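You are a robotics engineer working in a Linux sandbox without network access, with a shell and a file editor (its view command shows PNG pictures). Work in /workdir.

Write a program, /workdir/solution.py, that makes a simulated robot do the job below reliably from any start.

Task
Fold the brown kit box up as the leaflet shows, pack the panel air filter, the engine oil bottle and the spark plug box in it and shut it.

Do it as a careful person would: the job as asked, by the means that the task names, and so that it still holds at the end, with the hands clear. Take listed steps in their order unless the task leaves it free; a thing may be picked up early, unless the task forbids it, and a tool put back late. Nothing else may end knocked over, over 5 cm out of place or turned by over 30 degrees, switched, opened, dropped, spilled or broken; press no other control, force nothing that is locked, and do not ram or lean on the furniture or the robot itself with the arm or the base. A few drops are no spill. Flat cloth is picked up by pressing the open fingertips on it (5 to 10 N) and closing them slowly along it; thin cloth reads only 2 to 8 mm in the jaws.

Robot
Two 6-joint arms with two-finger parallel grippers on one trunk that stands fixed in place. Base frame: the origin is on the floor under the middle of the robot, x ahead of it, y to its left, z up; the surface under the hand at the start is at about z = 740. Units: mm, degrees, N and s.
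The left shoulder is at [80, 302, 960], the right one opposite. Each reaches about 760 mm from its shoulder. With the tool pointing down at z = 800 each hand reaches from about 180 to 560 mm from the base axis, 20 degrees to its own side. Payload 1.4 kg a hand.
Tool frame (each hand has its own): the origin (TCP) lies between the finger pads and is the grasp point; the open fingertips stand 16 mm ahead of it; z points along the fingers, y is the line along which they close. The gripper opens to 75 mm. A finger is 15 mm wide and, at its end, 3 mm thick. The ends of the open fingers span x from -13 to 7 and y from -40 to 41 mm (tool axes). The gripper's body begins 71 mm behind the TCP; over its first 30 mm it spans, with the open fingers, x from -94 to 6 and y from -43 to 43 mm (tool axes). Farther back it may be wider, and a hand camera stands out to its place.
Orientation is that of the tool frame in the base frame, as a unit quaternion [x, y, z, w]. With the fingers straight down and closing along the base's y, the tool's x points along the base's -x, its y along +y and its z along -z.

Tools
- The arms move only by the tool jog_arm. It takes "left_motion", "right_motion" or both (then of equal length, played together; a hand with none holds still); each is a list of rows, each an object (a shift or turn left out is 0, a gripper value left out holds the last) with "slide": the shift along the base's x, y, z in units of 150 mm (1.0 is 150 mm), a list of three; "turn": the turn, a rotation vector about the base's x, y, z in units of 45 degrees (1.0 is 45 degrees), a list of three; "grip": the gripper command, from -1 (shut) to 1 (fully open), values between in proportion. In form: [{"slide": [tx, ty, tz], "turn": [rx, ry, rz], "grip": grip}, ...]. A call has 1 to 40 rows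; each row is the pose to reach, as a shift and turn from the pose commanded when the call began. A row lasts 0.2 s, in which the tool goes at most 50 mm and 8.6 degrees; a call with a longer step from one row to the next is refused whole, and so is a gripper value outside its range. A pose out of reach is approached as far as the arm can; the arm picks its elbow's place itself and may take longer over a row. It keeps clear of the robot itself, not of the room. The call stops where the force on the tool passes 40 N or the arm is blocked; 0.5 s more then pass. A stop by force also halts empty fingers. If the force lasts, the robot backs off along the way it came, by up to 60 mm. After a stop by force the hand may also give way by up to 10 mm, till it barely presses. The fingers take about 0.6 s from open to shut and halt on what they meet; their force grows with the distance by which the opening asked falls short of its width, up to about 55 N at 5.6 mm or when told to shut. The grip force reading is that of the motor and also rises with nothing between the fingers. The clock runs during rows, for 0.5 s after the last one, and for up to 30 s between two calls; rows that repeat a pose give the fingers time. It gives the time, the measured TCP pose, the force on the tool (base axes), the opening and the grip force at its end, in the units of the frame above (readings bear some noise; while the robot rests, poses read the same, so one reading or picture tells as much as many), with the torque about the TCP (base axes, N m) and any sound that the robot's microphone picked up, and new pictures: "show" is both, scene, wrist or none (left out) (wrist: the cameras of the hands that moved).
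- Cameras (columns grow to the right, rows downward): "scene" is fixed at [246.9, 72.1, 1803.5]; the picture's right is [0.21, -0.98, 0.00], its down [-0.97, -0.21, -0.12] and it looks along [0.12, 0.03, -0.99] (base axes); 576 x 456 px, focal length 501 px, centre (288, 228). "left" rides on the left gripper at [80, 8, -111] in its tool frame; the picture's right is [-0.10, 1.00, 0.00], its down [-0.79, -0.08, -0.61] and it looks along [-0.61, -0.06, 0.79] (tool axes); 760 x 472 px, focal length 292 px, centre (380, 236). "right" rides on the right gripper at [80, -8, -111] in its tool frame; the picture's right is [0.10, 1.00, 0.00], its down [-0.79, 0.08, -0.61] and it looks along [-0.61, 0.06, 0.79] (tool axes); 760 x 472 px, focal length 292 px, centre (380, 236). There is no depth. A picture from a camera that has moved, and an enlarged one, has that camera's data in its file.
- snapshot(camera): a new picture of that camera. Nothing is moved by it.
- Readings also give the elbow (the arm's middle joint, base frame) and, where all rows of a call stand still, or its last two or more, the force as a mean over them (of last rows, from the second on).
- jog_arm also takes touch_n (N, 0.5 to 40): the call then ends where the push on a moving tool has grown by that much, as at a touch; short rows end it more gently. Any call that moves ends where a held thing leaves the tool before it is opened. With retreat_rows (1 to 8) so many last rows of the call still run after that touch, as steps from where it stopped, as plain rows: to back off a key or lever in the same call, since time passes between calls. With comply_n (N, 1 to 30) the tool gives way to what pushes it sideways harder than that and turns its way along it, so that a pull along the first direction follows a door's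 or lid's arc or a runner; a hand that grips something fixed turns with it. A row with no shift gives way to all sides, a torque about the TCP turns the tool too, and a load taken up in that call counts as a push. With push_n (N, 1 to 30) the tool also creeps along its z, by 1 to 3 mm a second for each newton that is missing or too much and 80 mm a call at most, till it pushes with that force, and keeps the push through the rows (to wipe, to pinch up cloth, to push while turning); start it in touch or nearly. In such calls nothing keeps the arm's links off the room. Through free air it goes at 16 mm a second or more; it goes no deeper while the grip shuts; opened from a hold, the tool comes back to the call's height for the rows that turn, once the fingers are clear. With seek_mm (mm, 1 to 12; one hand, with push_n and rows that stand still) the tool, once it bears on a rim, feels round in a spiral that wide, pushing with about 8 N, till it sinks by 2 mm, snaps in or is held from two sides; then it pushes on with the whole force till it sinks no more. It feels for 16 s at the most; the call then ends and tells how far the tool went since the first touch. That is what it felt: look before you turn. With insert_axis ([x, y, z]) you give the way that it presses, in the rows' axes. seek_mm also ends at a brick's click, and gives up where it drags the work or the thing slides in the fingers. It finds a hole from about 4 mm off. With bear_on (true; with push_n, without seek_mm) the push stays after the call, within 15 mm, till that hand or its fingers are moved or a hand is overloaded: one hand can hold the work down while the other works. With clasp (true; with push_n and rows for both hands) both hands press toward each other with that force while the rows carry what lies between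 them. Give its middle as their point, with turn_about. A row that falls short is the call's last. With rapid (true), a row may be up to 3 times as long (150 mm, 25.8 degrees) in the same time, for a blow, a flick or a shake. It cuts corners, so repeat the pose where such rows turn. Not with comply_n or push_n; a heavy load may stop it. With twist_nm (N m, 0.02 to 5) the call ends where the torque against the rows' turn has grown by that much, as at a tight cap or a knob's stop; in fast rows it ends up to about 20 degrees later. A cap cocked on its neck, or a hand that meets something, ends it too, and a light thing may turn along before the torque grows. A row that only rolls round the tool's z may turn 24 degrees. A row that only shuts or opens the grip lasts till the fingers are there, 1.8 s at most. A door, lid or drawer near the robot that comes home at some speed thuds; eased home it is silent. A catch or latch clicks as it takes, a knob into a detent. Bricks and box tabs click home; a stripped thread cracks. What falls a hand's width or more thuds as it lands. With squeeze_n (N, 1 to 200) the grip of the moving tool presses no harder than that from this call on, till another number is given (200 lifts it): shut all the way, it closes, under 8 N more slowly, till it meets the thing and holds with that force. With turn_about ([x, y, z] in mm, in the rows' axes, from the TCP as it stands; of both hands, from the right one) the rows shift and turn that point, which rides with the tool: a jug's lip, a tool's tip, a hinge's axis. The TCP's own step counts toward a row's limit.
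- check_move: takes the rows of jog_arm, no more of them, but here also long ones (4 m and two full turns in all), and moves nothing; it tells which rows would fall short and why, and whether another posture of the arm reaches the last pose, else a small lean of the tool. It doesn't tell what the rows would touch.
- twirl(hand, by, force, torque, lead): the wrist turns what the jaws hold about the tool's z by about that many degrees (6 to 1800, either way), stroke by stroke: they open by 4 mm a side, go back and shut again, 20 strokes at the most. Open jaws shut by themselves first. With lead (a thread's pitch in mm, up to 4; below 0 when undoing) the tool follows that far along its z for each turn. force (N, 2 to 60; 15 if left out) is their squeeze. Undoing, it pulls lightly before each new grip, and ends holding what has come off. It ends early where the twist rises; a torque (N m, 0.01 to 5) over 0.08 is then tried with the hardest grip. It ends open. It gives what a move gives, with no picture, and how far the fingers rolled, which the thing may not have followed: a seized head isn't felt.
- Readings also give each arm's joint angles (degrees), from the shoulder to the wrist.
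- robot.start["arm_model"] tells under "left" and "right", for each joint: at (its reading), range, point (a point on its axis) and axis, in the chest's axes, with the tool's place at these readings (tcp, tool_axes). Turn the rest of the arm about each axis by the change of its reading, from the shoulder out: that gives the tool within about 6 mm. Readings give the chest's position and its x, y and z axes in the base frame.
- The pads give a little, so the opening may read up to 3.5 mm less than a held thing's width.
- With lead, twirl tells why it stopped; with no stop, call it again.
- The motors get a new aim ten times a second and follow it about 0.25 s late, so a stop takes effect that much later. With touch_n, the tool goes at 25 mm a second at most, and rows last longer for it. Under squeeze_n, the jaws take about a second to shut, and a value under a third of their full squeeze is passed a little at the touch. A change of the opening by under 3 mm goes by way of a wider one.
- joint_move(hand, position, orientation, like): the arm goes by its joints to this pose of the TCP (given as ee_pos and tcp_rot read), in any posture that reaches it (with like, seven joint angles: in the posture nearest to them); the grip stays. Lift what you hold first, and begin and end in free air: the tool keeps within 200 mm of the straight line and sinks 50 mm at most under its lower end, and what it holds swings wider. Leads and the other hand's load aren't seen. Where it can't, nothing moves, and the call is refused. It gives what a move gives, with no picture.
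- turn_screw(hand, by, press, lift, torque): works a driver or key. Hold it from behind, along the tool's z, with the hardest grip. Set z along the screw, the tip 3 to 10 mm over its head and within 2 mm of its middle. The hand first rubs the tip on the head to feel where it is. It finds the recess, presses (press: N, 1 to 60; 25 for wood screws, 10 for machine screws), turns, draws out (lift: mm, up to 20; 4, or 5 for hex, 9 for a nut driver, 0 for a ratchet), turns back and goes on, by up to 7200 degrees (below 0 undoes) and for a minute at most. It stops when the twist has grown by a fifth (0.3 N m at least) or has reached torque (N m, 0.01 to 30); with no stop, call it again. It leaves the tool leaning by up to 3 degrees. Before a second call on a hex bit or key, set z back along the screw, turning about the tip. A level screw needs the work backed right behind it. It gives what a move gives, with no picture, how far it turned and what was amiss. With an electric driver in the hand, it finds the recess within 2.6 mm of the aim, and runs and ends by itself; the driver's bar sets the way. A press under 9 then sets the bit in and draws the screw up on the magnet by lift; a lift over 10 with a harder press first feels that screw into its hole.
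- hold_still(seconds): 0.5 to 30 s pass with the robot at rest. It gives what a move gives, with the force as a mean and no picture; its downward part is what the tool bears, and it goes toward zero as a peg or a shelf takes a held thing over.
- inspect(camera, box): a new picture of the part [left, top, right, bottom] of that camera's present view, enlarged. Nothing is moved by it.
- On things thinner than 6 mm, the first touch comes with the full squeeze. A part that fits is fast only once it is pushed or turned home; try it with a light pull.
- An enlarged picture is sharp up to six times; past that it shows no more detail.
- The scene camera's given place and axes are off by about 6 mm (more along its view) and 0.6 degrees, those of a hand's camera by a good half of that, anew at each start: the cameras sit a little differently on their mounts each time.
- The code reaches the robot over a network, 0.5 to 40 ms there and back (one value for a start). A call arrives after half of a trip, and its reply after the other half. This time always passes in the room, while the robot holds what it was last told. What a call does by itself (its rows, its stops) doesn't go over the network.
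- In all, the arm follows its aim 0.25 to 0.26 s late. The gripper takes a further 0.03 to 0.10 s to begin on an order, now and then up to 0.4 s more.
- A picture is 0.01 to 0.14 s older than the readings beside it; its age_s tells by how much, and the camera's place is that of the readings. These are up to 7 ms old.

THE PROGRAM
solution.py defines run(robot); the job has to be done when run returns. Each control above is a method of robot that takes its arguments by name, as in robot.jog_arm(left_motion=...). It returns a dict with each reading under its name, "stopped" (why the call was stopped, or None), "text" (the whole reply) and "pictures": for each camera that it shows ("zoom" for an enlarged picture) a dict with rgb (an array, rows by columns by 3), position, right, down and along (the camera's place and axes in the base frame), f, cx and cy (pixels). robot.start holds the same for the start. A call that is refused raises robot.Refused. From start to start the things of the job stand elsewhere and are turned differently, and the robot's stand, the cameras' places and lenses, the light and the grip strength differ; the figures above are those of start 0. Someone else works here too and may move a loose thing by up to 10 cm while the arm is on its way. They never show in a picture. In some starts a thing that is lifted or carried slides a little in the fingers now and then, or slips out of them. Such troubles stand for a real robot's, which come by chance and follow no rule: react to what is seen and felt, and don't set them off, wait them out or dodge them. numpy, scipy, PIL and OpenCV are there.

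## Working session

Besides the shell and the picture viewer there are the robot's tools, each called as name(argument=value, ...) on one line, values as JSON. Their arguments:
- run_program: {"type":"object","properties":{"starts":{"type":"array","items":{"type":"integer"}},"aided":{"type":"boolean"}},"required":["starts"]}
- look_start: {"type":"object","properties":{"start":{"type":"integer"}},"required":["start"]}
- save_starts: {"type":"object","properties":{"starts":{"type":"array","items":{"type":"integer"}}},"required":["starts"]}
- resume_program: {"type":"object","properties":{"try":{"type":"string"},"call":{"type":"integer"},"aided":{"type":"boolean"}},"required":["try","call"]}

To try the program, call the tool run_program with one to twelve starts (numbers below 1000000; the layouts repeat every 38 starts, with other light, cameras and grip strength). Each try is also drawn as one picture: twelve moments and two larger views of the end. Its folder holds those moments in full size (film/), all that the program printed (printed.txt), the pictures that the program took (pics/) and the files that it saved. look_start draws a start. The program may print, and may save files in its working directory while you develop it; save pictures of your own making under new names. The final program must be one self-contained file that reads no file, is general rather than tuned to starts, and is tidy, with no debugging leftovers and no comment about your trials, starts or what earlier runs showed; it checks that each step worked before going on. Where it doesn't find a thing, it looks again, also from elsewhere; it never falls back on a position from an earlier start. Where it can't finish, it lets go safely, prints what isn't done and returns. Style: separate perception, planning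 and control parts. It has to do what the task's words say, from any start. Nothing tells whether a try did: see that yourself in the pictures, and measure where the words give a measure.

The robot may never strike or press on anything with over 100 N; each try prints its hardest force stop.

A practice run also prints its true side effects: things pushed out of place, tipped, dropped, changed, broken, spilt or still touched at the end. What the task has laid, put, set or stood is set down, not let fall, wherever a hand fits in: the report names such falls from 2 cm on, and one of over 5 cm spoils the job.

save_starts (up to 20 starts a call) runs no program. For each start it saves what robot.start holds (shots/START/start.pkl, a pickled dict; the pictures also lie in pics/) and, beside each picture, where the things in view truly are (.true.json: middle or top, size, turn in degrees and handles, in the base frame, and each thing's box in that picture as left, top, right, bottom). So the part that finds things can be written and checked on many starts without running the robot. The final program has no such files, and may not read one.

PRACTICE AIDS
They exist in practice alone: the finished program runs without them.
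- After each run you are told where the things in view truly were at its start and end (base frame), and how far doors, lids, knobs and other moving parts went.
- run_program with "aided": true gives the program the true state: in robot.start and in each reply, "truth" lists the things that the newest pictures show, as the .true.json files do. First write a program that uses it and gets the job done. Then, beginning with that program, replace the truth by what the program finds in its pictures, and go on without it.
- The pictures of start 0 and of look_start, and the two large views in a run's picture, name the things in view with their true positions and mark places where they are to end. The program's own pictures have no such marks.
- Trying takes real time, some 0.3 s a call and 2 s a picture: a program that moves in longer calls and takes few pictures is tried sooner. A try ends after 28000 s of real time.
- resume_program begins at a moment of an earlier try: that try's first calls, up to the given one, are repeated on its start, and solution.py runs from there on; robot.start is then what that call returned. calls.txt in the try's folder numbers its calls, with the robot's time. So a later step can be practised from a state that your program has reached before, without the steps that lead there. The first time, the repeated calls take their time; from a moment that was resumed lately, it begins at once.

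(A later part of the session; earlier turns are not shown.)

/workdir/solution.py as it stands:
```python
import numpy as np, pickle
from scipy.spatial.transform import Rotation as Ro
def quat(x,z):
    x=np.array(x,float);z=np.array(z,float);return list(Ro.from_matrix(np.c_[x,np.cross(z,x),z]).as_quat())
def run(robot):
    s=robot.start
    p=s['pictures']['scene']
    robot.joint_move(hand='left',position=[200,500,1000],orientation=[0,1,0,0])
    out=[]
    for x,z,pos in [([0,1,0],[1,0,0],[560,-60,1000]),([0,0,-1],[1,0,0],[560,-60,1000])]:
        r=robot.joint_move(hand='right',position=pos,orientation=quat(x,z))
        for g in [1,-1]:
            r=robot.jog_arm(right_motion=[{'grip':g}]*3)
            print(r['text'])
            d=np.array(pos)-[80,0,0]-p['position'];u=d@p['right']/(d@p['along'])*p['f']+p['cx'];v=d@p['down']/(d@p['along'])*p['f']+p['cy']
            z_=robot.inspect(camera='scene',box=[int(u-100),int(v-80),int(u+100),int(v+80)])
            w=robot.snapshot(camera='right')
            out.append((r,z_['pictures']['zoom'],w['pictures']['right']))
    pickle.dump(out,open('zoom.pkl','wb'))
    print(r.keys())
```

View /workdir/tmp/a.png

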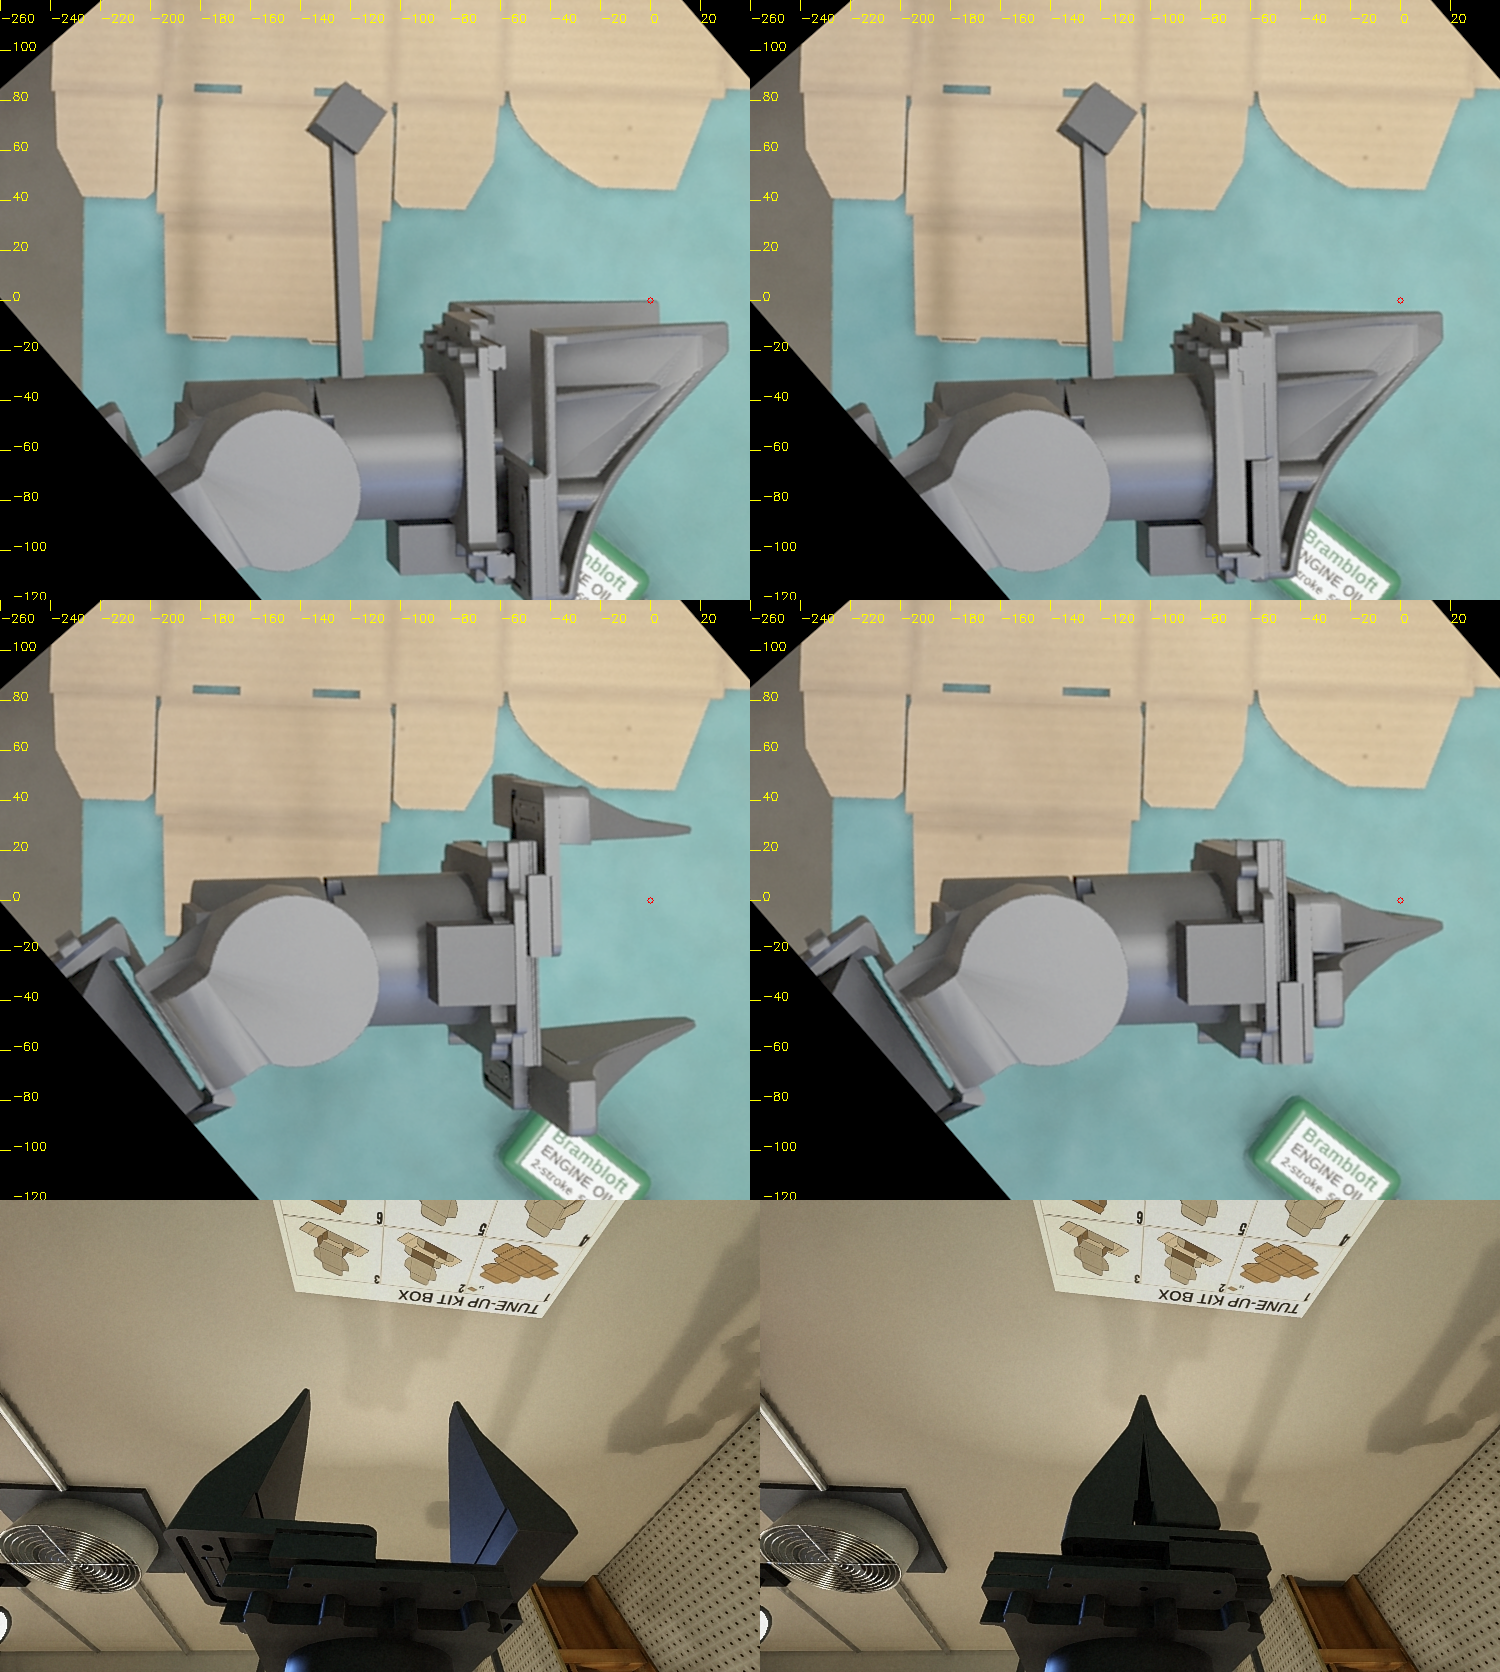

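```bash
mkdir -p /workdir/dev && cd /workdir && cat > dev/kin.py <<'EOF'
import numpy as np
import cv2
from scipy.spatial.transform import Rotation

HANDS = ("left", "right")
SIDE = {"left": 1.0, "right": -1.0}
EX, EY, EZ = np.eye(3)


def unit(v):
    v = np.asarray(v, float)
    return v / np.linalg.norm(v)


def rotvec(v):
    return cv2.Rodrigues(np.asarray(v, float))[0]


def rot(axis, degrees):
    return rotvec(np.asarray(axis, float) * np.radians(degrees))


def log_rot(R):
    return Rotation.from_matrix(R).as_rotvec()


def pose(R=None, p=(0, 0, 0)):
    T = np.eye(4)
    if R is not None:
        T[:3, :3] = R
    T[:3, 3] = p
    return T


def inv(T):
    return pose(T[:3, :3].T, -T[:3, :3].T @ T[:3, 3])


def apply(T, points):
    return np.asarray(points, float) @ T[:3, :3].T + T[:3, 3]


def hinge(point, axis, degrees):
    R = rot(axis, degrees)
    return pose(R, point - R @ np.asarray(point, float))


Q_LOW = np.array([-148, -88, 2, -88, 2, -118.0])
Q_HIGH = np.array([173, 118, 175, 88, 178, 118.0])
Q_REF = np.array([0, 0, 90, 0, 90, 0.0])


def arm_axes(hand):
    s = SIDE[hand]
    points = np.array([[60, 0, 0], [80, 0, 0], [80, 0, 264], [325, 0, 324], [399, 0, 324], [434.3, 0, 324]])
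    axes = np.array([-s * EZ, EY, EY, EY, s * EZ, -s * EX])
    return points + [0, 300 * s, 960], axes


def link_poses(hand, q):
    T, out = np.eye(4), []
    for point, axis, angle in zip(*arm_axes(hand), q - Q_REF):
        T = T @ hinge(point, axis, angle)
        out.append(T)
    return out


def forward(hand, q):
    return link_poses(hand, q)[-1] @ pose(np.c_[-EZ, EY, EX], [565.3, 300 * SIDE[hand], 1240])


def inverse(hand, T):
    s = SIDE[hand]
    w = apply(T, [-44, 0, -166.3]) - [60, 300 * s, 960]
    heading = np.degrees(np.arctan2(w[1], w[0]))
    R = rot(EZ, -heading) @ T[:3, :3]
    swing = np.degrees(np.arcsin(np.clip(R[1, 2], -1, 1)))
    pitch = np.arctan2(-R[2, 2], R[0, 2])
    rest = rot(EZ, -swing) @ rot(EY, -np.degrees(pitch)) @ R
    roll = np.degrees(np.arctan2(rest[2, 1], rest[1, 1]))
    r, h = np.hypot(w[0], w[1]) - 20 - 74 * np.cos(pitch), w[2] + 74 * np.sin(pitch)
    upper, fore, d = 264.0, np.hypot(245, 60), np.hypot(r, h)
    if not abs(upper - fore) < d < upper + fore:
        return None
    lean = np.degrees(np.arctan2(r, h) - np.arccos((upper**2 + d * d - fore**2) / (2 * upper * d)))
    elbow = np.degrees(np.arccos((d * d - upper**2 - fore**2) / (2 * upper * fore)) + np.arctan2(60, 245))
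    return np.array([-s * heading, lean, elbow, np.degrees(pitch) - lean - elbow + 90, 90 + s * swing, -s * roll])


def joint_margin(hand, T):
    q = inverse(hand, T)
    if q is None:
        return -99.0
    return min(np.min(q - Q_LOW), np.min(Q_HIGH - q), q[2] - 25)


def tool_rot(z, x):
    z = unit(z)
    x = unit(np.asarray(x, float) - z * np.dot(x, z))
    return np.c_[x, np.cross(z, x), z]


def read_pose(r, hand):
    return pose(Rotation.from_quat(r[hand + "_tcp_rot"]).as_matrix(), r[hand + "_ee_pos"])


def read_joints(r, hand):
    return np.delete(r[hand + "_joint angles"], 2)
EOF
cat > dev/e_cal.py <<'EOF'
import pickle
def jm(robot,h,T):
    q=inverse(h,T)
    return robot.joint_move(hand=h,position=list(T[:3,3]),orientation=list(Rotation.from_matrix(T[:3,:3]).as_quat()),like=list(np.insert(q,2,0)))
def run(robot):
    rng=np.random.default_rng(1)
    b=[t for t in robot.start['truth'] if t['name']=='brown kit box'][0]
    B=pose(rot(EZ,b['yaw']),b['centre'])
    D=tool_rot(-EZ,-EX)
    park={h:pose(D,[200,500*SIDE[h],1000]) for h in HANDS}
    for h in HANDS: jm(robot,h,park[h])
    out={'box':b,'scene':robot.snapshot(camera='scene')['pictures']['scene'],'v':[]}
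    for h in HANDS:
        n=0
        while n<24:
            R=rotvec(rng.normal(size=3)*[.45,.45,0])@rot(EZ,rng.uniform(-130,130))@D
            T=pose(R,apply(B,[rng.uniform(-150,150),rng.uniform(-100,150),rng.uniform(90,200)]))
            if joint_margin(h,T)<12 or R[2,2]>-.5: continue
            c=apply(T,[80,0,-111]);a=R@[-.4,0,.9]
            if a[2]>-.6: continue
            g=c+a*(740-c[2])/a[2]
            if np.linalg.norm(g-apply(B,[0,40,0]))>110: continue
            try: jm(robot,h,T)
            except robot.Refused as e:
                print(e);continue
            r=robot.jog_arm(**{h+'_motion':[{}]*2},show='wrist')
            out['v'].append((h,T,r));n+=1
        jm(robot,h,park[h])
    pickle.dump(out,open('cal.pkl','wb'))
EOF
cat dev/kin.py dev/e_cal.py > solution.py
python3 -c "
import sys;sys.path.insert(0,'dev')
from kin import *
import pickle
for s in [0,3]:
  d=pickle.load(open(f'shots/{s}/start.pkl','rb'))
  for h in HANDS:
    T=read_pose(d,h);print(inverse(h,T).round(1),read_joints(d,h),forward(h,read_joints(d,h))[:3,3]-T[:3,3])
q=np.array([20,30,100,-30,50,70.])
for h in HANDS: print(inverse(h,forward(h,q)))
for s in range(8):
  d=pickle.load(open(f'shots/{s}/start.pkl','rb'))
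  for h in HANDS:
    p=d['pictures'][h];C=inv(forward(h,np.delete(d['arm_model'][h]['at'],2)))@pose(np.c_[p['right'],p['down'],p['along']],p['position']);print(s,h,C[:3,3].round(1),C[:3,2].round(3),C[:3,0].round(3),p['f'],p['rgb'].shape)
"
```

```text
[ -5.1   1.6 109.3  68.7  89.6  -5.5] [ -5.1   1.7 109.3  68.8  89.7  -5.4] [-0.22582797 -0.04432093 -0.1723632 ]
[49.1 27.1 77.3 75.4 90.3 48.9] [49.1 27.1 77.3 75.5 90.2 48.8] [-0.30772215 -0.22988767 -0.06261903]
[  7.9   2.2 101.5  75.9  89.6   7.6] [  7.9   2.3 101.4  76.   89.7   7.6] [ 0.07798302  0.12091736 -0.03739423]
[47.2 23.5 82.6 73.7 89.6 46.9] [47.3 23.4 82.6 73.7 89.6 47. ] [-0.30473367  0.26570674  0.20664769]
[ 20.  30. 100. -30.  50.  70.]
[ 20.  30. 100. -30.  50.  70.]
0 left [  80.1    8.8 -111.6] [-0.61 -0.06  0.79] [-0.097  0.995  0.001] 292.4 (472, 760, 3)
0 right [  79.    -7.9 -111.5] [-0.609  0.06   0.791] [0.098 0.995 0.   ] 292.4 (472, 760, 3)
1 left [  80.8    7.  -111.5] [-0.609 -0.059  0.791] [-0.097  0.995  0.   ] 292.4 (472, 760, 3)
1 right [  82.1   -7.8 -111.4] [-0.608  0.06   0.791] [0.098 0.995 0.001] 292.4 (472, 760, 3)
2 left [  79.7    8.7 -111.5] [-0.609 -0.061  0.791] [-0.099  0.995  0.   ] 292.4 (472, 760, 3)
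2 right [  78.9   -8.2 -111.3] [-0.61   0.058  0.79 ] [0.096 0.995 0.001] 292.4 (472, 760, 3)
3 left [  81.5    8.1 -111.7] [-0.609 -0.061  0.791] [-0.099  0.995  0.001] 292.4 (472, 760, 3)
3 right [  80.3   -6.1 -111.3] [-0.609  0.058  0.791] [0.096 0.995 0.001] 292.4 (472, 760, 3)
4 left [  81.3    7.9 -111.7] [-0.609 -0.06   0.791] [-0.097  0.995  0.   ] 292.4 (472, 760, 3)
4 right [  80.8   -6.1 -111.4] [-0.609  0.059  0.791] [0.098 0.995 0.   ] 292.4 (472, 760, 3)
5 left [  81.6    7.4 -111.6] [-0.609 -0.059  0.791] [-0.099  0.995 -0.002] 292.4 (472, 760, 3)
5 right [  81.5   -6.5 -111.3] [-0.609  0.06   0.791] [ 0.096  0.995 -0.002] 292.4 (472, 760, 3)
6 left [  80.6    6.6 -111.9] [-0.61 -0.06  0.79] [-0.098  0.995  0.001] 292.4 (472, 760, 3)
6 right [  82.1   -8.1 -111.5] [-0.609  0.059  0.791] [0.097 0.995 0.001] 292.4 (472, 760, 3)
7 left [  79.2    8.1 -111.7] [-0.607 -0.06   0.792] [-0.097  0.995  0.001] 292.4 (472, 760, 3)
7 right [  79.5   -9.4 -111.4] [-0.607  0.059  0.792] [0.098 0.995 0.001] 292.4 (472, 760, 3)
```

run_program(starts=[26,17], aided=true)

```text
start 26: the program ran to its end; ended at 108 s after 101 calls; force stops 0; side effects: none; picture: runs/006_start26/film.png
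truly, at the start (base frame, mm): brown kit box middle [351.0, -29.0, 741.0], turned -103.0 degrees; panel air filter middle [518.0, 199.0, 750.0], turned 10.0 degrees; brown kit box inside top [355.0, -29.0, 743.0], turned -103.0 degrees; engine oil bottle middle [455.0, -308.0, 752.0], turned 67.0 degrees; spark plug box middle [294.0, 295.0, 752.0], turned -84.0 degrees; brown kit box right outer wall middle [324.0, -148.0, 741.0], turned to -0.0 degrees (shut 90.0, open 0.0); brown kit box right wall top middle [317.0, -180.0, 741.0], turned to 0.0 degrees (shut 90.0, open 0.0); brown kit box right front ear middle [241.0, -123.0, 741.0], turned to -0.0 degrees (shut 90.0, open 0.0); brown kit box right inner wall middle [310.0, -211.0, 741.0], turned to 0.0 degrees (shut 90.0, open 0.0); brown kit box right back ear middle [410.0, -161.0, 741.0], turned to 0.0 degrees (shut 90.0, open 0.0); brown kit box front wall middle [265.0, -10.0, 741.0], turned to 0.0 degrees (shut 90.0, open 0.0); brown kit box back wall middle [437.0, -48.0, 741.0], turned to -0.0 degrees (shut 90.0, open 0.0); brown kit box left front ear middle [292.0, 104.0, 741.0], turned to -0.0 degrees (shut 90.0, open 0.0); brown kit box right lid wing middle [500.0, -168.0, 741.0], turned to 0.0 degrees (shut 90.0, open 0.0); brown kit box lid middle [521.0, -67.0, 741.0], turned to -0.0 degrees (shut 90.0, open 0.0); brown kit box left outer wall middle [378.0, 91.0, 741.0], turned to -0.0 degrees (shut 90.0, open 0.0)
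truly, at the end (base frame, mm): brown kit box middle [351.0, -29.0, 741.0], turned -103.0 degrees; panel air filter middle [518.0, 199.0, 750.0], turned 10.0 degrees; brown kit box inside top [355.0, -29.0, 743.0], turned -103.0 degrees; engine oil bottle middle [455.0, -308.0, 752.0], turned 67.0 degrees; spark plug box middle [294.0, 295.0, 752.0], turned -84.0 degrees; brown kit box right inner wall middle [310.0, -211.0, 741.0], turned to 0.0 degrees (shut 90.0, open 0.0); brown kit box right wall top middle [317.0, -180.0, 741.0], turned to 0.0 degrees (shut 90.0, open 0.0)
truly, parts that move: brown kit box right outer wall turns from 90 (shut) to 0 (open) degrees: -0 at the start, -0 to -0 on the way, -0 at the end; brown kit box right wall top turns from 90 (shut) to 0 (open) degrees: 0 at the start, 0 to 0 on the way, 0 at the end; brown kit box right front ear turns from 90 (shut) to 0 (open) degrees: -0 at the start, -0 to -0 on the way, -0 at the end; brown kit box right inner wall turns from 90 (shut) to 0 (open) degrees: 0 at the start, 0 to 0 on the way, 0 at the end; brown kit box right back ear turns from 90 (shut) to 0 (open) degrees: 0 at the start, 0 to 0 on the way, 0 at the end; brown kit box front wall turns from 90 (shut) to 0 (open) degrees: 0 at the start, 0 to 0 on the way, 0 at the end; brown kit box back wall turns from 90 (shut) to 0 (open) degrees: -0 at the start, -0 to -0 on the way, -0 at the end; brown kit box left front ear turns from 90 (shut) to 0 (open) degrees: -0 at the start, -0 to -0 on the way, -0 at the end

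start 17: the program ran to its end; ended at 113 s after 101 calls; force stops 0; side effects: none; picture: runs/006_start17/film.png
truly, at the start (base frame, mm): brown kit box middle [374.0, -10.0, 741.0], turned -64.0 degrees; panel air filter middle [529.0, 340.0, 750.0], turned 96.0 degrees; brown kit box inside top [378.0, -9.0, 743.0], turned -64.0 degrees; engine oil bottle middle [402.0, -300.0, 752.0], turned 126.0 degrees; spark plug box middle [422.0, 408.0, 752.0], turned -166.0 degrees; brown kit box front wall middle [296.0, -49.0, 741.0], turned to 0.0 degrees (shut 90.0, open 0.0); brown kit box right front ear middle [348.0, -153.0, 741.0], turned to -0.0 degrees (shut 90.0, open 0.0); brown kit box right outer wall middle [429.0, -120.0, 741.0], turned to -0.0 degrees (shut 90.0, open 0.0); brown kit box left inner wall middle [292.0, 157.0, 741.0], turned to 0.0 degrees (shut 90.0, open 0.0); brown kit box left wall top middle [306.0, 129.0, 741.0], turned to 0.0 degrees (shut 90.0, open 0.0); brown kit box left back ear middle [401.0, 132.0, 741.0], turned to 0.0 degrees (shut 90.0, open 0.0); brown kit box right wall top middle [443.0, -149.0, 741.0], turned to 0.0 degrees (shut 90.0, open 0.0); brown kit box left front ear middle [245.0, 55.0, 741.0], turned to -0.0 degrees (shut 90.0, open 0.0); brown kit box left outer wall middle [320.0, 100.0, 741.0], turned to -0.0 degrees (shut 90.0, open 0.0); brown kit box back wall middle [454.0, 29.0, 741.0], turned to -0.0 degrees (shut 90.0, open 0.0); brown kit box right inner wall middle [457.0, -178.0, 741.0], turned to 0.0 degrees (shut 90.0, open 0.0)
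truly, at the end (base frame, mm): brown kit box middle [374.0, -10.0, 741.0], turned -64.0 degrees; panel air filter middle [529.0, 340.0, 750.0], turned 96.0 degrees; brown kit box inside top [378.0, -9.0, 743.0], turned -64.0 degrees; engine oil bottle middle [402.0, -300.0, 752.0], turned 126.0 degrees; spark plug box middle [422.0, 408.0, 752.0], turned -166.0 degrees; brown kit box left inner wall middle [292.0, 157.0, 741.0], turned to 0.0 degrees (shut 90.0, open 0.0)
truly, parts that move: brown kit box front wall turns from 90 (shut) to 0 (open) degrees: 0 at the start, 0 to 0 on the way, 0 at the end; brown kit box right front ear turns from 90 (shut) to 0 (open) degrees: -0 at the start, -0 to -0 on the way, -0 at the end; brown kit box right outer wall turns from 90 (shut) to 0 (open) degrees: -0 at the start, -0 to -0 on the way, -0 at the end; brown kit box left inner wall turns from 90 (shut) to 0 (open) degrees: 0 at the start, 0 to 0 on the way, 0 at the end; brown kit box left wall top turns from 90 (shut) to 0 (open) degrees: 0 at the start, 0 to 0 on the way, 0 at the end; brown kit box left back ear turns from 90 (shut) to 0 (open) degrees: 0 at the start, 0 to 0 on the way, 0 at the end; brown kit box right wall top turns from 90 (shut) to 0 (open) degrees: 0 at the start, 0 to 0 on the way, 0 at the end; brown kit box left front ear turns from 90 (shut) to 0 (open) degrees: -0 at the start, -0 to -0 on the way, -0 at the end
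```

```bash
ls /workdir/runs
```

```text
002_start1
004_start5
005_start5
006_start17
006_start26
```

```bash
cd /workdir; cat > tmp/cont.py <<'EOF'
import cv2,numpy as np
im=cv2.imread('tmp/ortho_raw.png').astype('f4')
f=cv2.GaussianBlur(im[...,2]-im[...,0],(0,0),.7)
m=((f>5)&(im[...,2]>110)).astype('u1')
cs,h=cv2.findContours(m,cv2.RETR_CCOMP,cv2.CHAIN_APPROX_NONE)
cs=sorted(cs,key=cv2.contourArea)[::-1]
def w(c): c=c.reshape(-1,2).astype(float);return np.c_[c[:,0]/3-240,320-c[:,1]/3]
sl=[w(c) for c in cs if 600<cv2.contourArea(c)<2000]
C=np.array([(s.min(0)+s.max(0))/2 for s in sl]);print(C,[s.max(0)-s.min(0) for s in sl])
c0=C.mean(0);d=C[C[:,0]>0].mean(0)-C[C[:,0]<0].mean(0);a=np.arctan2(d[1],d[0]);print(np.degrees(a))
R=np.array([[np.cos(a),-np.sin(a)],[np.sin(a),np.cos(a)]])
print((C-c0)@R/1.0066)
P=(w(cv2.approxPolyDP(cs[0],1.5,True))-c0)@R/1.0066
print([tuple(p) for p in P.round(1).tolist()])
cv2.imwrite('tmp/a.png',np.hstack([cv2.resize(im[780:980,1330:1430],None,fx=4,fy=4,interpolation=cv2.INTER_CUBIC),cv2.resize(im[780:980,980:1230],None,fx=4,fy=4,interpolation=cv2.INTER_CUBIC)]))
import pickle
o=pickle.load(open('runs/006_start26/cal.pkl','rb'))
I=[r['pictures'][h]['rgb'] for h,T,r in o['v'][::8]]
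cv2.imwrite('tmp/b.png',np.vstack([np.hstack(I[i:i+2]) for i in (0,2,4)])[...,::-1])
for h,T,r in o['v'][:8]: print(np.array(r[h+'_ee_pos'])-T[:3,3], r[h+'_mean force'])
EOF
python3 tmp/cont.py
```

```text
[[ 94.5        -43.33333333]
 [-81.16666667 -42.16666667]
 [-80.66666667  20.66666667]
 [ 94.83333333  19.33333333]] [array([ 5.        , 25.33333333]), array([ 5.        , 25.66666667]), array([ 5.33333333, 25.33333333]), array([ 5.        , 25.33333333])]
-0.4078890241215969
[[ 87.274279   -31.12827919]
 [-87.24441831 -31.21165339]
 [-87.19208351  31.21165339]
 [ 87.16222282  31.12827919]]
[(-63.5, 282.1), (-70.1, 277.7), (-75.6, 270.1), (-77.6, 260.1), (-77.4, 233.0), (-78.0, 232.3), (-81.7, 232.3), (-82.7, 231.3), (-82.6, 225.6), (-128.5, 209.1), (-130.8, 207.7), (-131.2, 168.7), (-127.9, 162.1), (-115.5, 142.3), (-104.8, 130.4), (-98.8, 125.5), (-92.1, 122.2), (-82.9, 120.3), (-82.5, 118.3), (-83.8, 117.7), (-89.5, 117.6), (-91.4, 115.0), (-120.2, 113.1), (-144.0, 100.0), (-145.3, 97.4), (-145.1, 66.2), (-141.4, 62.6), (-91.4, 62.6), (-90.4, 61.7), (-90.4, 60.3), (-91.0, 59.7), (-95.7, 59.3), (-99.3, 60.6), (-151.3, 60.6), (-152.6, 56.2), (-214.2, 53.2), (-214.4, 42.9), (-217.7, 40.2), (-217.6, 21.3), (-214.9, 19.7), (-214.6, 15.4), (-214.7, -18.7), (-217.9, -22.4), (-217.8, -40.9), (-214.8, -43.2), (-214.7, -53.5), (-162.7, -56.4), (-153.1, -56.4), (-152.5, -57.0), (-152.4, -60.7), (-100.8, -60.9), (-94.5, -59.2), (-91.2, -59.9), (-90.5, -60.9), (-91.5, -62.9), (-141.5, -62.9), (-145.4, -66.6), (-145.5, -99.3), (-119.6, -113.7), (-91.4, -115.5), (-90.4, -117.5), (-11.6, -117.6), (-10.0, -112.6), (-5.7, -108.0), (0.9, -106.6), (5.2, -107.9), (9.5, -112.2), (10.9, -117.4), (90.7, -117.5), (91.7, -115.5), (120.1, -113.7), (145.5, -99.6), (145.3, -66.1), (141.0, -62.5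), (91.6, -62.9), (91.0, -60.2), (94.6, -59.2), (101.9, -60.8), (151.6, -60.8), (152.9, -60.5), (153.2, -56.5), (213.8, -53.7), (215.1, -53.1), (215.3, -42.8), (218.3, -40.5), (218.5, -21.9), (215.2, -18.6), (215.2, 19.5), (218.2, 21.8), (218.4, 40.0), (215.4, 43.0), (215.1, 44.3), (215.3, 52.6), (214.0, 53.9), (153.7, 56.4), (152.7, 57.4), (153.0, 60.4), (149.7, 61.0), (99.0, 60.7), (94.4, 59.3), (91.1, 60.3), (90.8, 62.0), (91.4, 62.6), (141.7, 63.0), (145.7, 67.0), (145.5, 99.4), (120.2, 113.5), (91.4, 115.3), (90.0, 117.9), (83.7, 117.9), (83.1, 118.5), (83.1, 120.2), (84.0, 120.8), (90.3, 121.6), (98.2, 125.3), (107.8, 133.3), (115.7, 142.3), (123.2, 153.6), (130.7, 166.9), (131.7, 169.9), (131.4, 207.9), (129.8, 209.3), (83.3, 225.8), (82.9, 232.1), (77.9, 233.4), (78.1, 261.9), (76.7, 268.8), (73.7, 274.4), (70.3, 278.4), (64.0, 282.3), (56.1, 283.9), (-53.9, 283.8)]
[ 1.22702297  0.47350928 -0.44011399] [-3.56, 2.24, -0.73]
[-1.01987082  0.087217   -1.4589391 ] [1.46, -4.0, 0.63]
[-0.49942329 -0.24937796 -0.55834309] [-0.39, 1.4, -0.28]
[-0.76932903 -0.96070367  0.2226298 ] [-0.75, 3.49, 0.36]
[ 0.80261241  0.58773429 -1.47067856] [-0.8, 0.52, -1.44]
[-0.21376508 -1.03200616  0.365235  ] [-2.74, 3.71, -0.35]
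[-0.23760342  0.97184841 -1.2882412 ] [1.97, -0.99, -0.88]
[-0.1023636   0.50323976 -0.75613106] [-0.61, 0.91, -0.9][ WARN:0@0.091] global loadsave.cpp:1063 imwrite_ Unsupported depth image for selected encoder is fallbacked to CV_8U.
```

View /workdir/tmp/b.png

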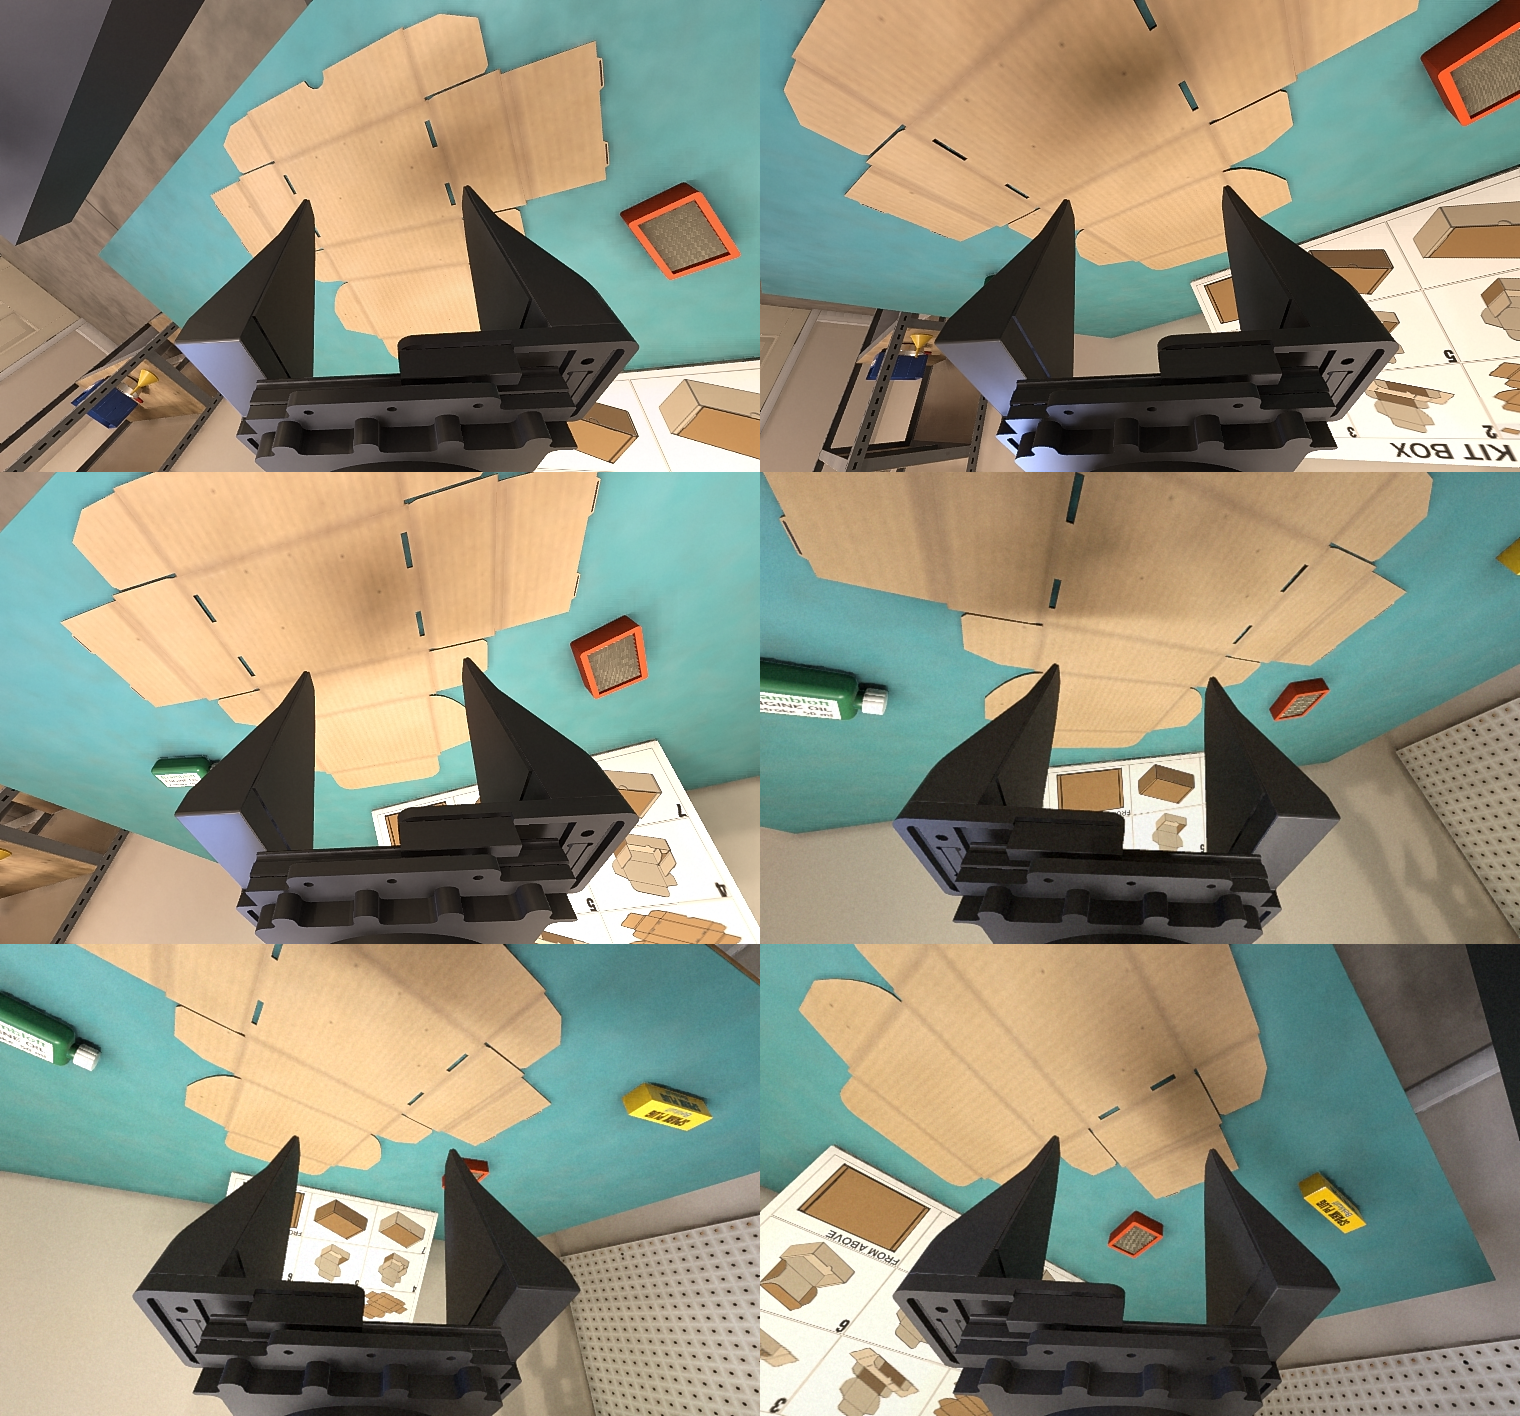

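```bash
cd /workdir; cat > dev/flat.py <<'EOF'
from scipy.ndimage import map_coordinates
from scipy.optimize import least_squares
CARD = 2.8
HALF = [(0,-106.5),(5.5,-108),(9.7,-112.3),(11.2,-117.4),(90.5,-117.4),(91.5,-115.3),(120,-113.4),(145.3,-99.4),(145.3,-66.4),(141.4,-62.7),(100,-62.7),(100,-60.7),(152.6,-60.7),(152.6,-56.6),(214.9,-53.4),(214.9,-43),(218,-40.5),(218,-22),(214.9,-19)]
HALF += [(x,-y) for x,y in HALF[:3:-1]]+[(83,117.6),(83,120.3),(91,121.8),(98.5,125.4),(107,132.4),(115.6,142.3),(123.2,154),(131.3,168.5),(131.3,208.4),(82.9,225.7),(82.9,232.3),(77.8,232.5),(77.8,262),(75.8,270),(70.3,278),(63.7,282.2),(56,283.8)]
OUTLINE = np.array(HALF+[(-x,y) for x,y in HALF[:0:-1]],float)
def edge_samples(poly, step=5.0):
    P,N=[],[]
    for a,b in zip(poly,np.roll(poly,-1,0)):
        L=np.linalg.norm(b-a)
        if L<7: continue
        n=max(1,int((L-4)/step))
        for t in (2+(np.arange(n)+.5)/n*(L-4))/L:
            P.append(a+t*(b-a));N.append([(b-a)[1]/L,-(b-a)[0]/L])
    return np.array(P),np.array(N)
def cam_pose(p):
    u,_,vt=np.linalg.svd(np.c_[p['right'],p['down'],p['along']])
    return pose(u@vt,p['position'])
def project(p,Pc):
    return Pc[...,:2]/np.maximum(Pc[...,2:],1)*p['f']+[p['cx']-.5,p['cy']-.5]
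def flat_matches(p,M,reach):
    """M: box->camera."""
    if 'card' not in p:
        im=cv2.GaussianBlur(p['rgb'].astype('f4'),(0,0),.7)
        p['red']=im[...,0];p['card']=((im[...,0]>1.08*im[...,1])&(im[...,0]<1.6*im[...,1])&(im[...,1]>1.08*im[...,2])&(im[...,0]>80)).astype('f4')
        p['teal']=((im[...,1]>1.15*im[...,0])&(im[...,2]>1.1*im[...,0])&(im[...,1]>45)).astype('f4')
    P,N=edge_samples(OUTLINE);P=np.c_[P,np.full(len(P),CARD/2)];N=np.c_[N,np.zeros(len(N))]
    Pc=apply(M,P);uv=project(p,Pc);t=project(p,apply(M,P+np.cross(EZ,N)))-uv;t/=np.linalg.norm(t,axis=1)[:,None]+1e-9
    n=np.c_[-t[:,1],t[:,0]];n*=np.sign(((project(p,apply(M,P+N))-uv)*n).sum(1))[:,None]
    s=np.arange(-reach-5,reach+5.1,.5);G=uv[:,None]+s[None,:,None]*n[:,None]
    get=lambda k: map_coordinates(p[k],[G[...,1],G[...,0]],order=1)
    red,card,teal=get('red'),get('card'),get('teal')
    g=-np.gradient(red,axis=1);ok=(np.roll(card,6,1)>.7)&(np.roll(teal,-9,1)>.7);ok[:,:10]=ok[:,-10:]=False
    sc=g*ok/(1+(s/reach)**2);k=sc.argmax(1).clip(1,len(s)-2);i=np.arange(len(P))
    good=(sc[i,k]>2)&(Pc[:,2]>30)
    d=s[k]+.5*np.clip((g[i,k-1]-g[i,k+1])/(2*(g[i,k-1]-2*g[i,k]+g[i,k+1])-1e-6),-1,1)
    eye=inv(M)[:3,3]-P;facing=((eye*N).sum(1)/eye[:,2]).clip(0,3)
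    w=1/(1+facing*CARD*p['f']/Pc[:,2].clip(30))
    return P[good],(uv+d[:,None]*n)[good],(n*w[:,None])[good]
def twist(x): return pose(rotvec(x[3:6]),x[:3])
def fit_flat(p,M,reaches=(40,25,12,6,3)):
    for reach in reaches:
        P,uv,n=flat_matches(p,M,reach)
        if len(P)<20: return None
        f=lambda x:((project(p,apply(twist(x)@M,P))-uv)*n).sum(1)
        o=least_squares(lambda x:np.r_[f(x),x[:3]*reach*.01],np.zeros(6),loss='cauchy',f_scale=reach/8,x_scale=[1,1,1,.004,.004,.004])
        M=twist(o.x)@M
    return M,(P,uv,n),np.median(abs(o.fun[:-3]))
EOF
cat > tmp/cal1.py <<'EOF'
import sys,pickle
exec(open('dev/kin.py').read());exec(open('dev/flat.py').read())
np.set_printoptions(precision=1,suppress=True,linewidth=200)
for st in [26,17]:
    o=pickle.load(open(f'runs/006_start{st}/cal.pkl','rb'));b=o['box'];B=pose(rot(EZ,b['yaw']),b['centre']);B[2,3]=741.4
    D=[]
    for h,T,r in o['v']:
        p=r['pictures'][h];C=cam_pose(p);f=fit_flat(p,inv(C)@B)
        if f is None: print('fail');continue
        Ct=B@inv(f[0]);Tr=read_pose(r,h);Tt=Ct@inv(C)@Tr
        if st==26 and len(D)%2==0: print(h[0],len(f[1][0]),round(f[2],2),read_joints(r,h).round(),Tt[:3,3]-Tr[:3,3],np.degrees(log_rot((inv(Tr)@Tt)[:3,:3])),(inv(Tr)@C)[:3,3])
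        D.append((h,Tr,C,f,{k:p[k] for k in ['f','cx','cy']},T))
    pickle.dump((B,D),open(f'tmp/cal{st}.pkl','wb'))
EOF
python3 tmp/cal1.py
```

```text
l 155 0.08 [31. 37. 74. 76. 72.  4.] [ 4.3 -6.2 -4.3] [-2.6 -0.4  5.7] [  80.9    8.7 -111.6]
l 145 0.07 [ 59.  24. 107.  46. 114.  -8.] [ 2.8 -7.7  0.4] [-2.1 -0.2  5.7] [  81.2    8.4 -111.4]
l 146 0.1 [27. 28. 84. 63. 73. 59.] [ 3.4 -2.1 -5.8] [-1.6 -2.   5.6] [  80.1    8.2 -112. ]
l 154 0.08 [ 34.  14. 124.  28.  66. -37.] [ 1.9 -5.7 -1.6] [-1.3  1.6  5.6] [  81.     8.1 -111.7]
l 155 0.1 [ 41.  24. 106.  28.  90.   7.] [ 3.7 -5.4 -0.6] [-1.9 -0.3  5.7] [  80.6    8.7 -111.7]
l 149 0.09 [ 51.   6. 123.  27.  80. -26.] [ 0.8 -6.2 -1.4] [-1.4  1.1  5.8] [  80.8    8.3 -111.9]
l 127 0.14 [ 44.  46.  72.  53.  95. -82.] [-3.3 -9.8 -1. ] [0.  1.7 5.8] [  80.9    7.5 -111.4]
l 165 0.09 [37. 26. 96. 54. 76. -9.] [ 3.6 -5.4 -2.9] [-2.3  0.6  5.6] [  80.9    8.4 -111.9]
l 152 0.12 [40. 32. 86. 56. 90. 24.] [ 4.6 -4.5 -2.1] [-2.1 -1.   5.7] [  80.4    8.5 -111.5]
l 170 0.08 [ 62.  43.  69.  73. 107.  34.] [ 3.7 -6.8 -2.2] [-1.7 -1.7  5.6] [  80.6    9.1 -111.5]
l 128 0.08 [ 24.  12. 133.   2.  69.  65.] [ 4.7 -2.1 -4.8] [-1.2 -1.6  5.5] [  79.8    7.9 -111.9]
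l 107 0.1 [29. 50. 64. 60. 82. 42.] [ 3.8 -3.9 -3.5] [-1.9 -1.6  5.6] [  79.9    8.7 -111.4]
r 153 0.09 [ 33.  12. 125.  20.  88.  32.] [-1.8  1.2  0.7] [ 0.4 -1.1 -1.4] [  79.1   -7.3 -111. ]
r 199 0.09 [ 65.  37.  82.  69. 132. -36.] [-4.1  2.9 -2.5] [ 0.8  0.5 -0.8] [  80.5   -9.4 -110.5]
r 132 0.07 [30. 37. 80. 66. 72. 22.] [ 0.   1.8 -1.6] [ 0.7 -1.4 -1.1] [  79.2   -7.4 -111.5]
r 165 0.08 [ 42.  14. 109.  42. 103.  27.] [-2.4  2.9 -0.6] [ 0.6 -0.9 -1.2] [  79.2   -7.7 -110.9]
r 169 0.08 [ 52.   8. 112.  39. 103.  34.] [-2.7  2.5 -1. ] [ 0.7 -1.  -1.4] [  78.7   -7.6 -110.6]
r 151 0.07 [54. 37. 87. 62. 97. 54.] [ 0.4  3.2 -3.8] [ 0.3 -1.5 -0.8] [  78.9   -7.4 -111.4]
r 150 0.09 [44. 22. 89. 59. 98. 74.] [ 0.4  2.  -1.4] [-0.1 -1.4 -1. ] [  79.1   -6.7 -111.3]
r 102 0.09 [ 42.  24. 107.  47.  83. -75.] [-2.7 -0.7 -1.1] [ 0.6  1.  -1.1] [  80.2   -9.  -111.5]
r 137 0.09 [52. 44. 61. 71. 96. 15.] [-2.6  3.8 -2.7] [ 1.  -0.6 -1.1] [  78.8   -8.7 -110.9]
r 164 0.09 [ 31.  -0. 146.   4.  80.  59.] [-0.6  0.4  1. ] [-0.  -1.5 -1.4] [  79.3   -6.8 -110.7]
r 178 0.07 [33. 18. 98. 67. 84. 71.] [ 0.4  2.1 -1.8] [-0.5 -1.5 -1.1] [  79.7   -6.5 -111.5]
r 140 0.08 [49. 30. 94. 61. 94.  0.] [-1.6  3.3 -2.4] [ 1.1 -0.6 -0.9] [  78.9   -8.9 -111.4]
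```

```bash
cd /workdir; cat > tmp/cal2.py <<'EOF'
import sys,pickle
exec(open('dev/kin.py').read());exec(open('dev/flat.py').read())
np.set_printoptions(precision=2,suppress=True,linewidth=200)
def grav(h,q):
    L=link_poses(h,q);pts,ax=arm_axes(h);o=np.array([0,300*SIDE[h],960])
    M=[(1,1.5,[80,0,132]),(2,1.0,[200,0,318]),(3,.47,[380,0,360]),(4,.4,[402,0,326]),(5,.7,[480,0,320])]
    t=np.zeros(6)
    for j in range(6):
        p=apply(L[j],pts[j]);a=L[j][:3,:3]@ax[j]
        for k,m,c in M:
            if k>=j: t[j]+=np.cross(apply(L[k],o+c)-p,[0,0,-9.81*m])@a/1000
    return t
for st in [26,17]:
  B,D=pickle.load(open(f'tmp/cal{st}.pkl','rb'))
  X={h:[inv(d[1])@d[2] for d in D if d[0]==h][0] for h in HANDS}
  for h in HANDS: X[h][:3,3]=[80,8*SIDE[h],-111.4]
  Q=[inverse(d[0],d[1]) for d in D];G=[grav(d[0],q) for d,q in zip(D,Q)]
  E=[inverse(d[0],d[5])-q for d,q in zip(D,Q)]
  for mode in [0,1,2,3,4]:
    def res(x,full=False):
        Bt=B@twist([x[0],x[1],x[2],0,0,np.radians(x[3])]);out=[]
        for d,q,g,e in zip(D,Q,G,E):
            h=d[0];y=x[4:].reshape(2,-1)[HANDS.index(h)]
            dq=y[:6]+(y[12:18]*g if mode>0 else 0)+(y[18:24]*np.tanh(g/.05) if mode==2 else 0)+(y[18:24]*(q-[40,30,95,50,90,0])/57 if mode==3 else 0)+(y[18:24]*np.tanh(e/.1) if mode==4 else 0)
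            Xc=X[h]@twist(np.r_[y[6:9],np.radians(y[9:12])])
            T=forward(h,q+dq);Tv=Bt@inv(d[3][0])@inv(Xc)
            out.append(np.r_[Tv[:3,3]-T[:3,3],np.degrees(log_rot((inv(T)@Tv)[:3,:3]))*3])
        if full: return np.array(out)
        return np.r_[np.ravel(out)/.5,x/np.r_[[.5,.5,.3,.4],np.tile(np.r_[[3]*6,[3]*3,[.4]*3,[.5]*12],2)]]
    o=least_squares(res,np.zeros(52),loss='soft_l1',max_nfev=15)
    r=res(o.x,True);print(st,mode,'rms',np.sqrt((r**2).mean(0)),o.x[:4])
    if mode in(1,2,3): print(o.x[4:].reshape(2,-1))
EOF
python3 tmp/cal2.py
```

```text
26 0 rms [0.73 0.68 0.98 0.6  0.71 0.59] [-2.08  0.27 -0.03  0.57]
26 1 rms [0.91 1.04 0.93 0.61 0.9  0.55] [-0.43 -0.01  0.14  0.51]
[[ 1.1   0.9  -0.2   0.03  2.11 -2.38  0.26  0.74  0.77 -0.49 -0.95  1.54  0.    0.02 -0.17  0.6   0.07  0.    0.   -0.    0.   -0.    0.    0.  ]
 [ 0.49 -0.25 -0.22 -0.78  1.03 -0.05  0.54  0.18 -0.12 -0.26  0.84 -0.76 -0.    0.03  0.1   0.28  0.01 -0.    0.    0.    0.    0.    0.    0.  ]]
26 2 rms [1.06 1.02 0.91 0.66 0.98 1.06] [-0.31 -0.02  0.15  0.72]
[[ 1.17  0.59 -0.16 -0.07  2.1  -2.43  0.23  0.51  0.56 -0.52 -0.97  1.69  0.    0.01 -0.18  0.39 -0.    0.    0.    0.56 -0.15  0.35  0.04  0.  ]
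 [ 0.47 -0.13 -0.15 -0.77  0.98 -0.2   0.48  0.1  -0.07 -0.26  0.85 -0.83  0.    0.03  0.11  0.13  0.01 -0.   -0.   -0.12 -0.14  0.1   0.   -0.01]]
26 3 rms [0.52 0.54 0.97 0.45 0.56 0.51] [-1.1   1.57 -0.09  0.43]
[[ 0.98 -0.63 -2.34  0.52  2.24 -4.44 -3.33  1.17  4.34 -0.3   0.06 -0.05  0.    0.15  0.22  0.36  0.1  -0.03 -0.05 -0.52  0.62  0.21 -0.19  0.04]
 [ 0.38 -0.25 -0.65 -1.09  1.11 -1.07  2.71  1.36 -0.93 -0.16  0.27  0.07 -0.    0.07  0.16  0.38 -0.02 -0.05 -0.21 -0.4   0.01  0.2   0.12  0.05]]
26 4 rms [0.87 1.02 0.88 0.56 0.78 0.74] [-0.53  0.09  0.09  0.45]
17 0 rms [0.78 0.73 0.85 0.34 0.5  0.48] [-11.79   9.83  -0.14   3.05]
17 1 rms [0.81 0.72 0.85 0.39 0.52 0.48] [-9.24  8.71  0.02  2.83]
[[-1.98  0.71 -0.79  2.98  2.25  0.27  0.72 -1.06  3.08  0.08  0.19 -0.1   0.    0.    0.03  0.7  -0.11 -0.03 -0.    0.   -0.   -0.   -0.    0.  ]
 [ 3.02 -0.58  0.54 -4.29  1.39 -1.52  1.18  0.77 -1.05 -0.45  0.68 -1.16  0.    0.04 -0.05  0.18  0.    0.03  0.    0.    0.    0.    0.    0.  ]]
17 2 rms [1.64 2.29 1.56 1.18 1.44 1.26] [-1.04  0.84  0.24  1.41]
[[-0.61  1.23 -0.34  1.57  2.25 -0.1   0.29 -0.15  0.63  0.24  0.4  -0.29  0.   -0.04 -0.26  0.58 -0.24 -0.02  0.    1.14 -0.3   1.45  0.03 -0.4 ]
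 [ 2.48 -1.17  0.16 -2.98  1.47 -0.61  0.43 -0.14 -0.52 -0.93  0.65 -1.23 -0.    0.06  0.39 -0.31  0.06  0.02  0.   -1.08  0.13 -1.11  0.21  0.45]]
17 3 rms [0.74 0.8  0.98 0.45 0.58 0.61] [-4.51  6.24 -0.01  2.24]
[[-1.43  0.6  -2.19  3.4   2.3   0.16  0.67 -0.6   2.27  0.04  0.19 -0.18  0.    0.11  0.06  0.46  0.09 -0.08 -0.57 -0.53  0.69  0.44  0.09  0.1 ]
 [ 2.54 -0.99  1.86 -4.66  1.38 -1.29  1.02  0.52 -0.65 -0.43  0.72 -1.26 -0.   -0.02 -0.06  0.22  0.12  0.09  0.41  0.21 -0.63 -0.4  -0.04 -0.02]]
17 4 rms [1.48 2.42 1.71 0.93 1.23 0.64] [-1.81  1.31  0.31  1.73]
```

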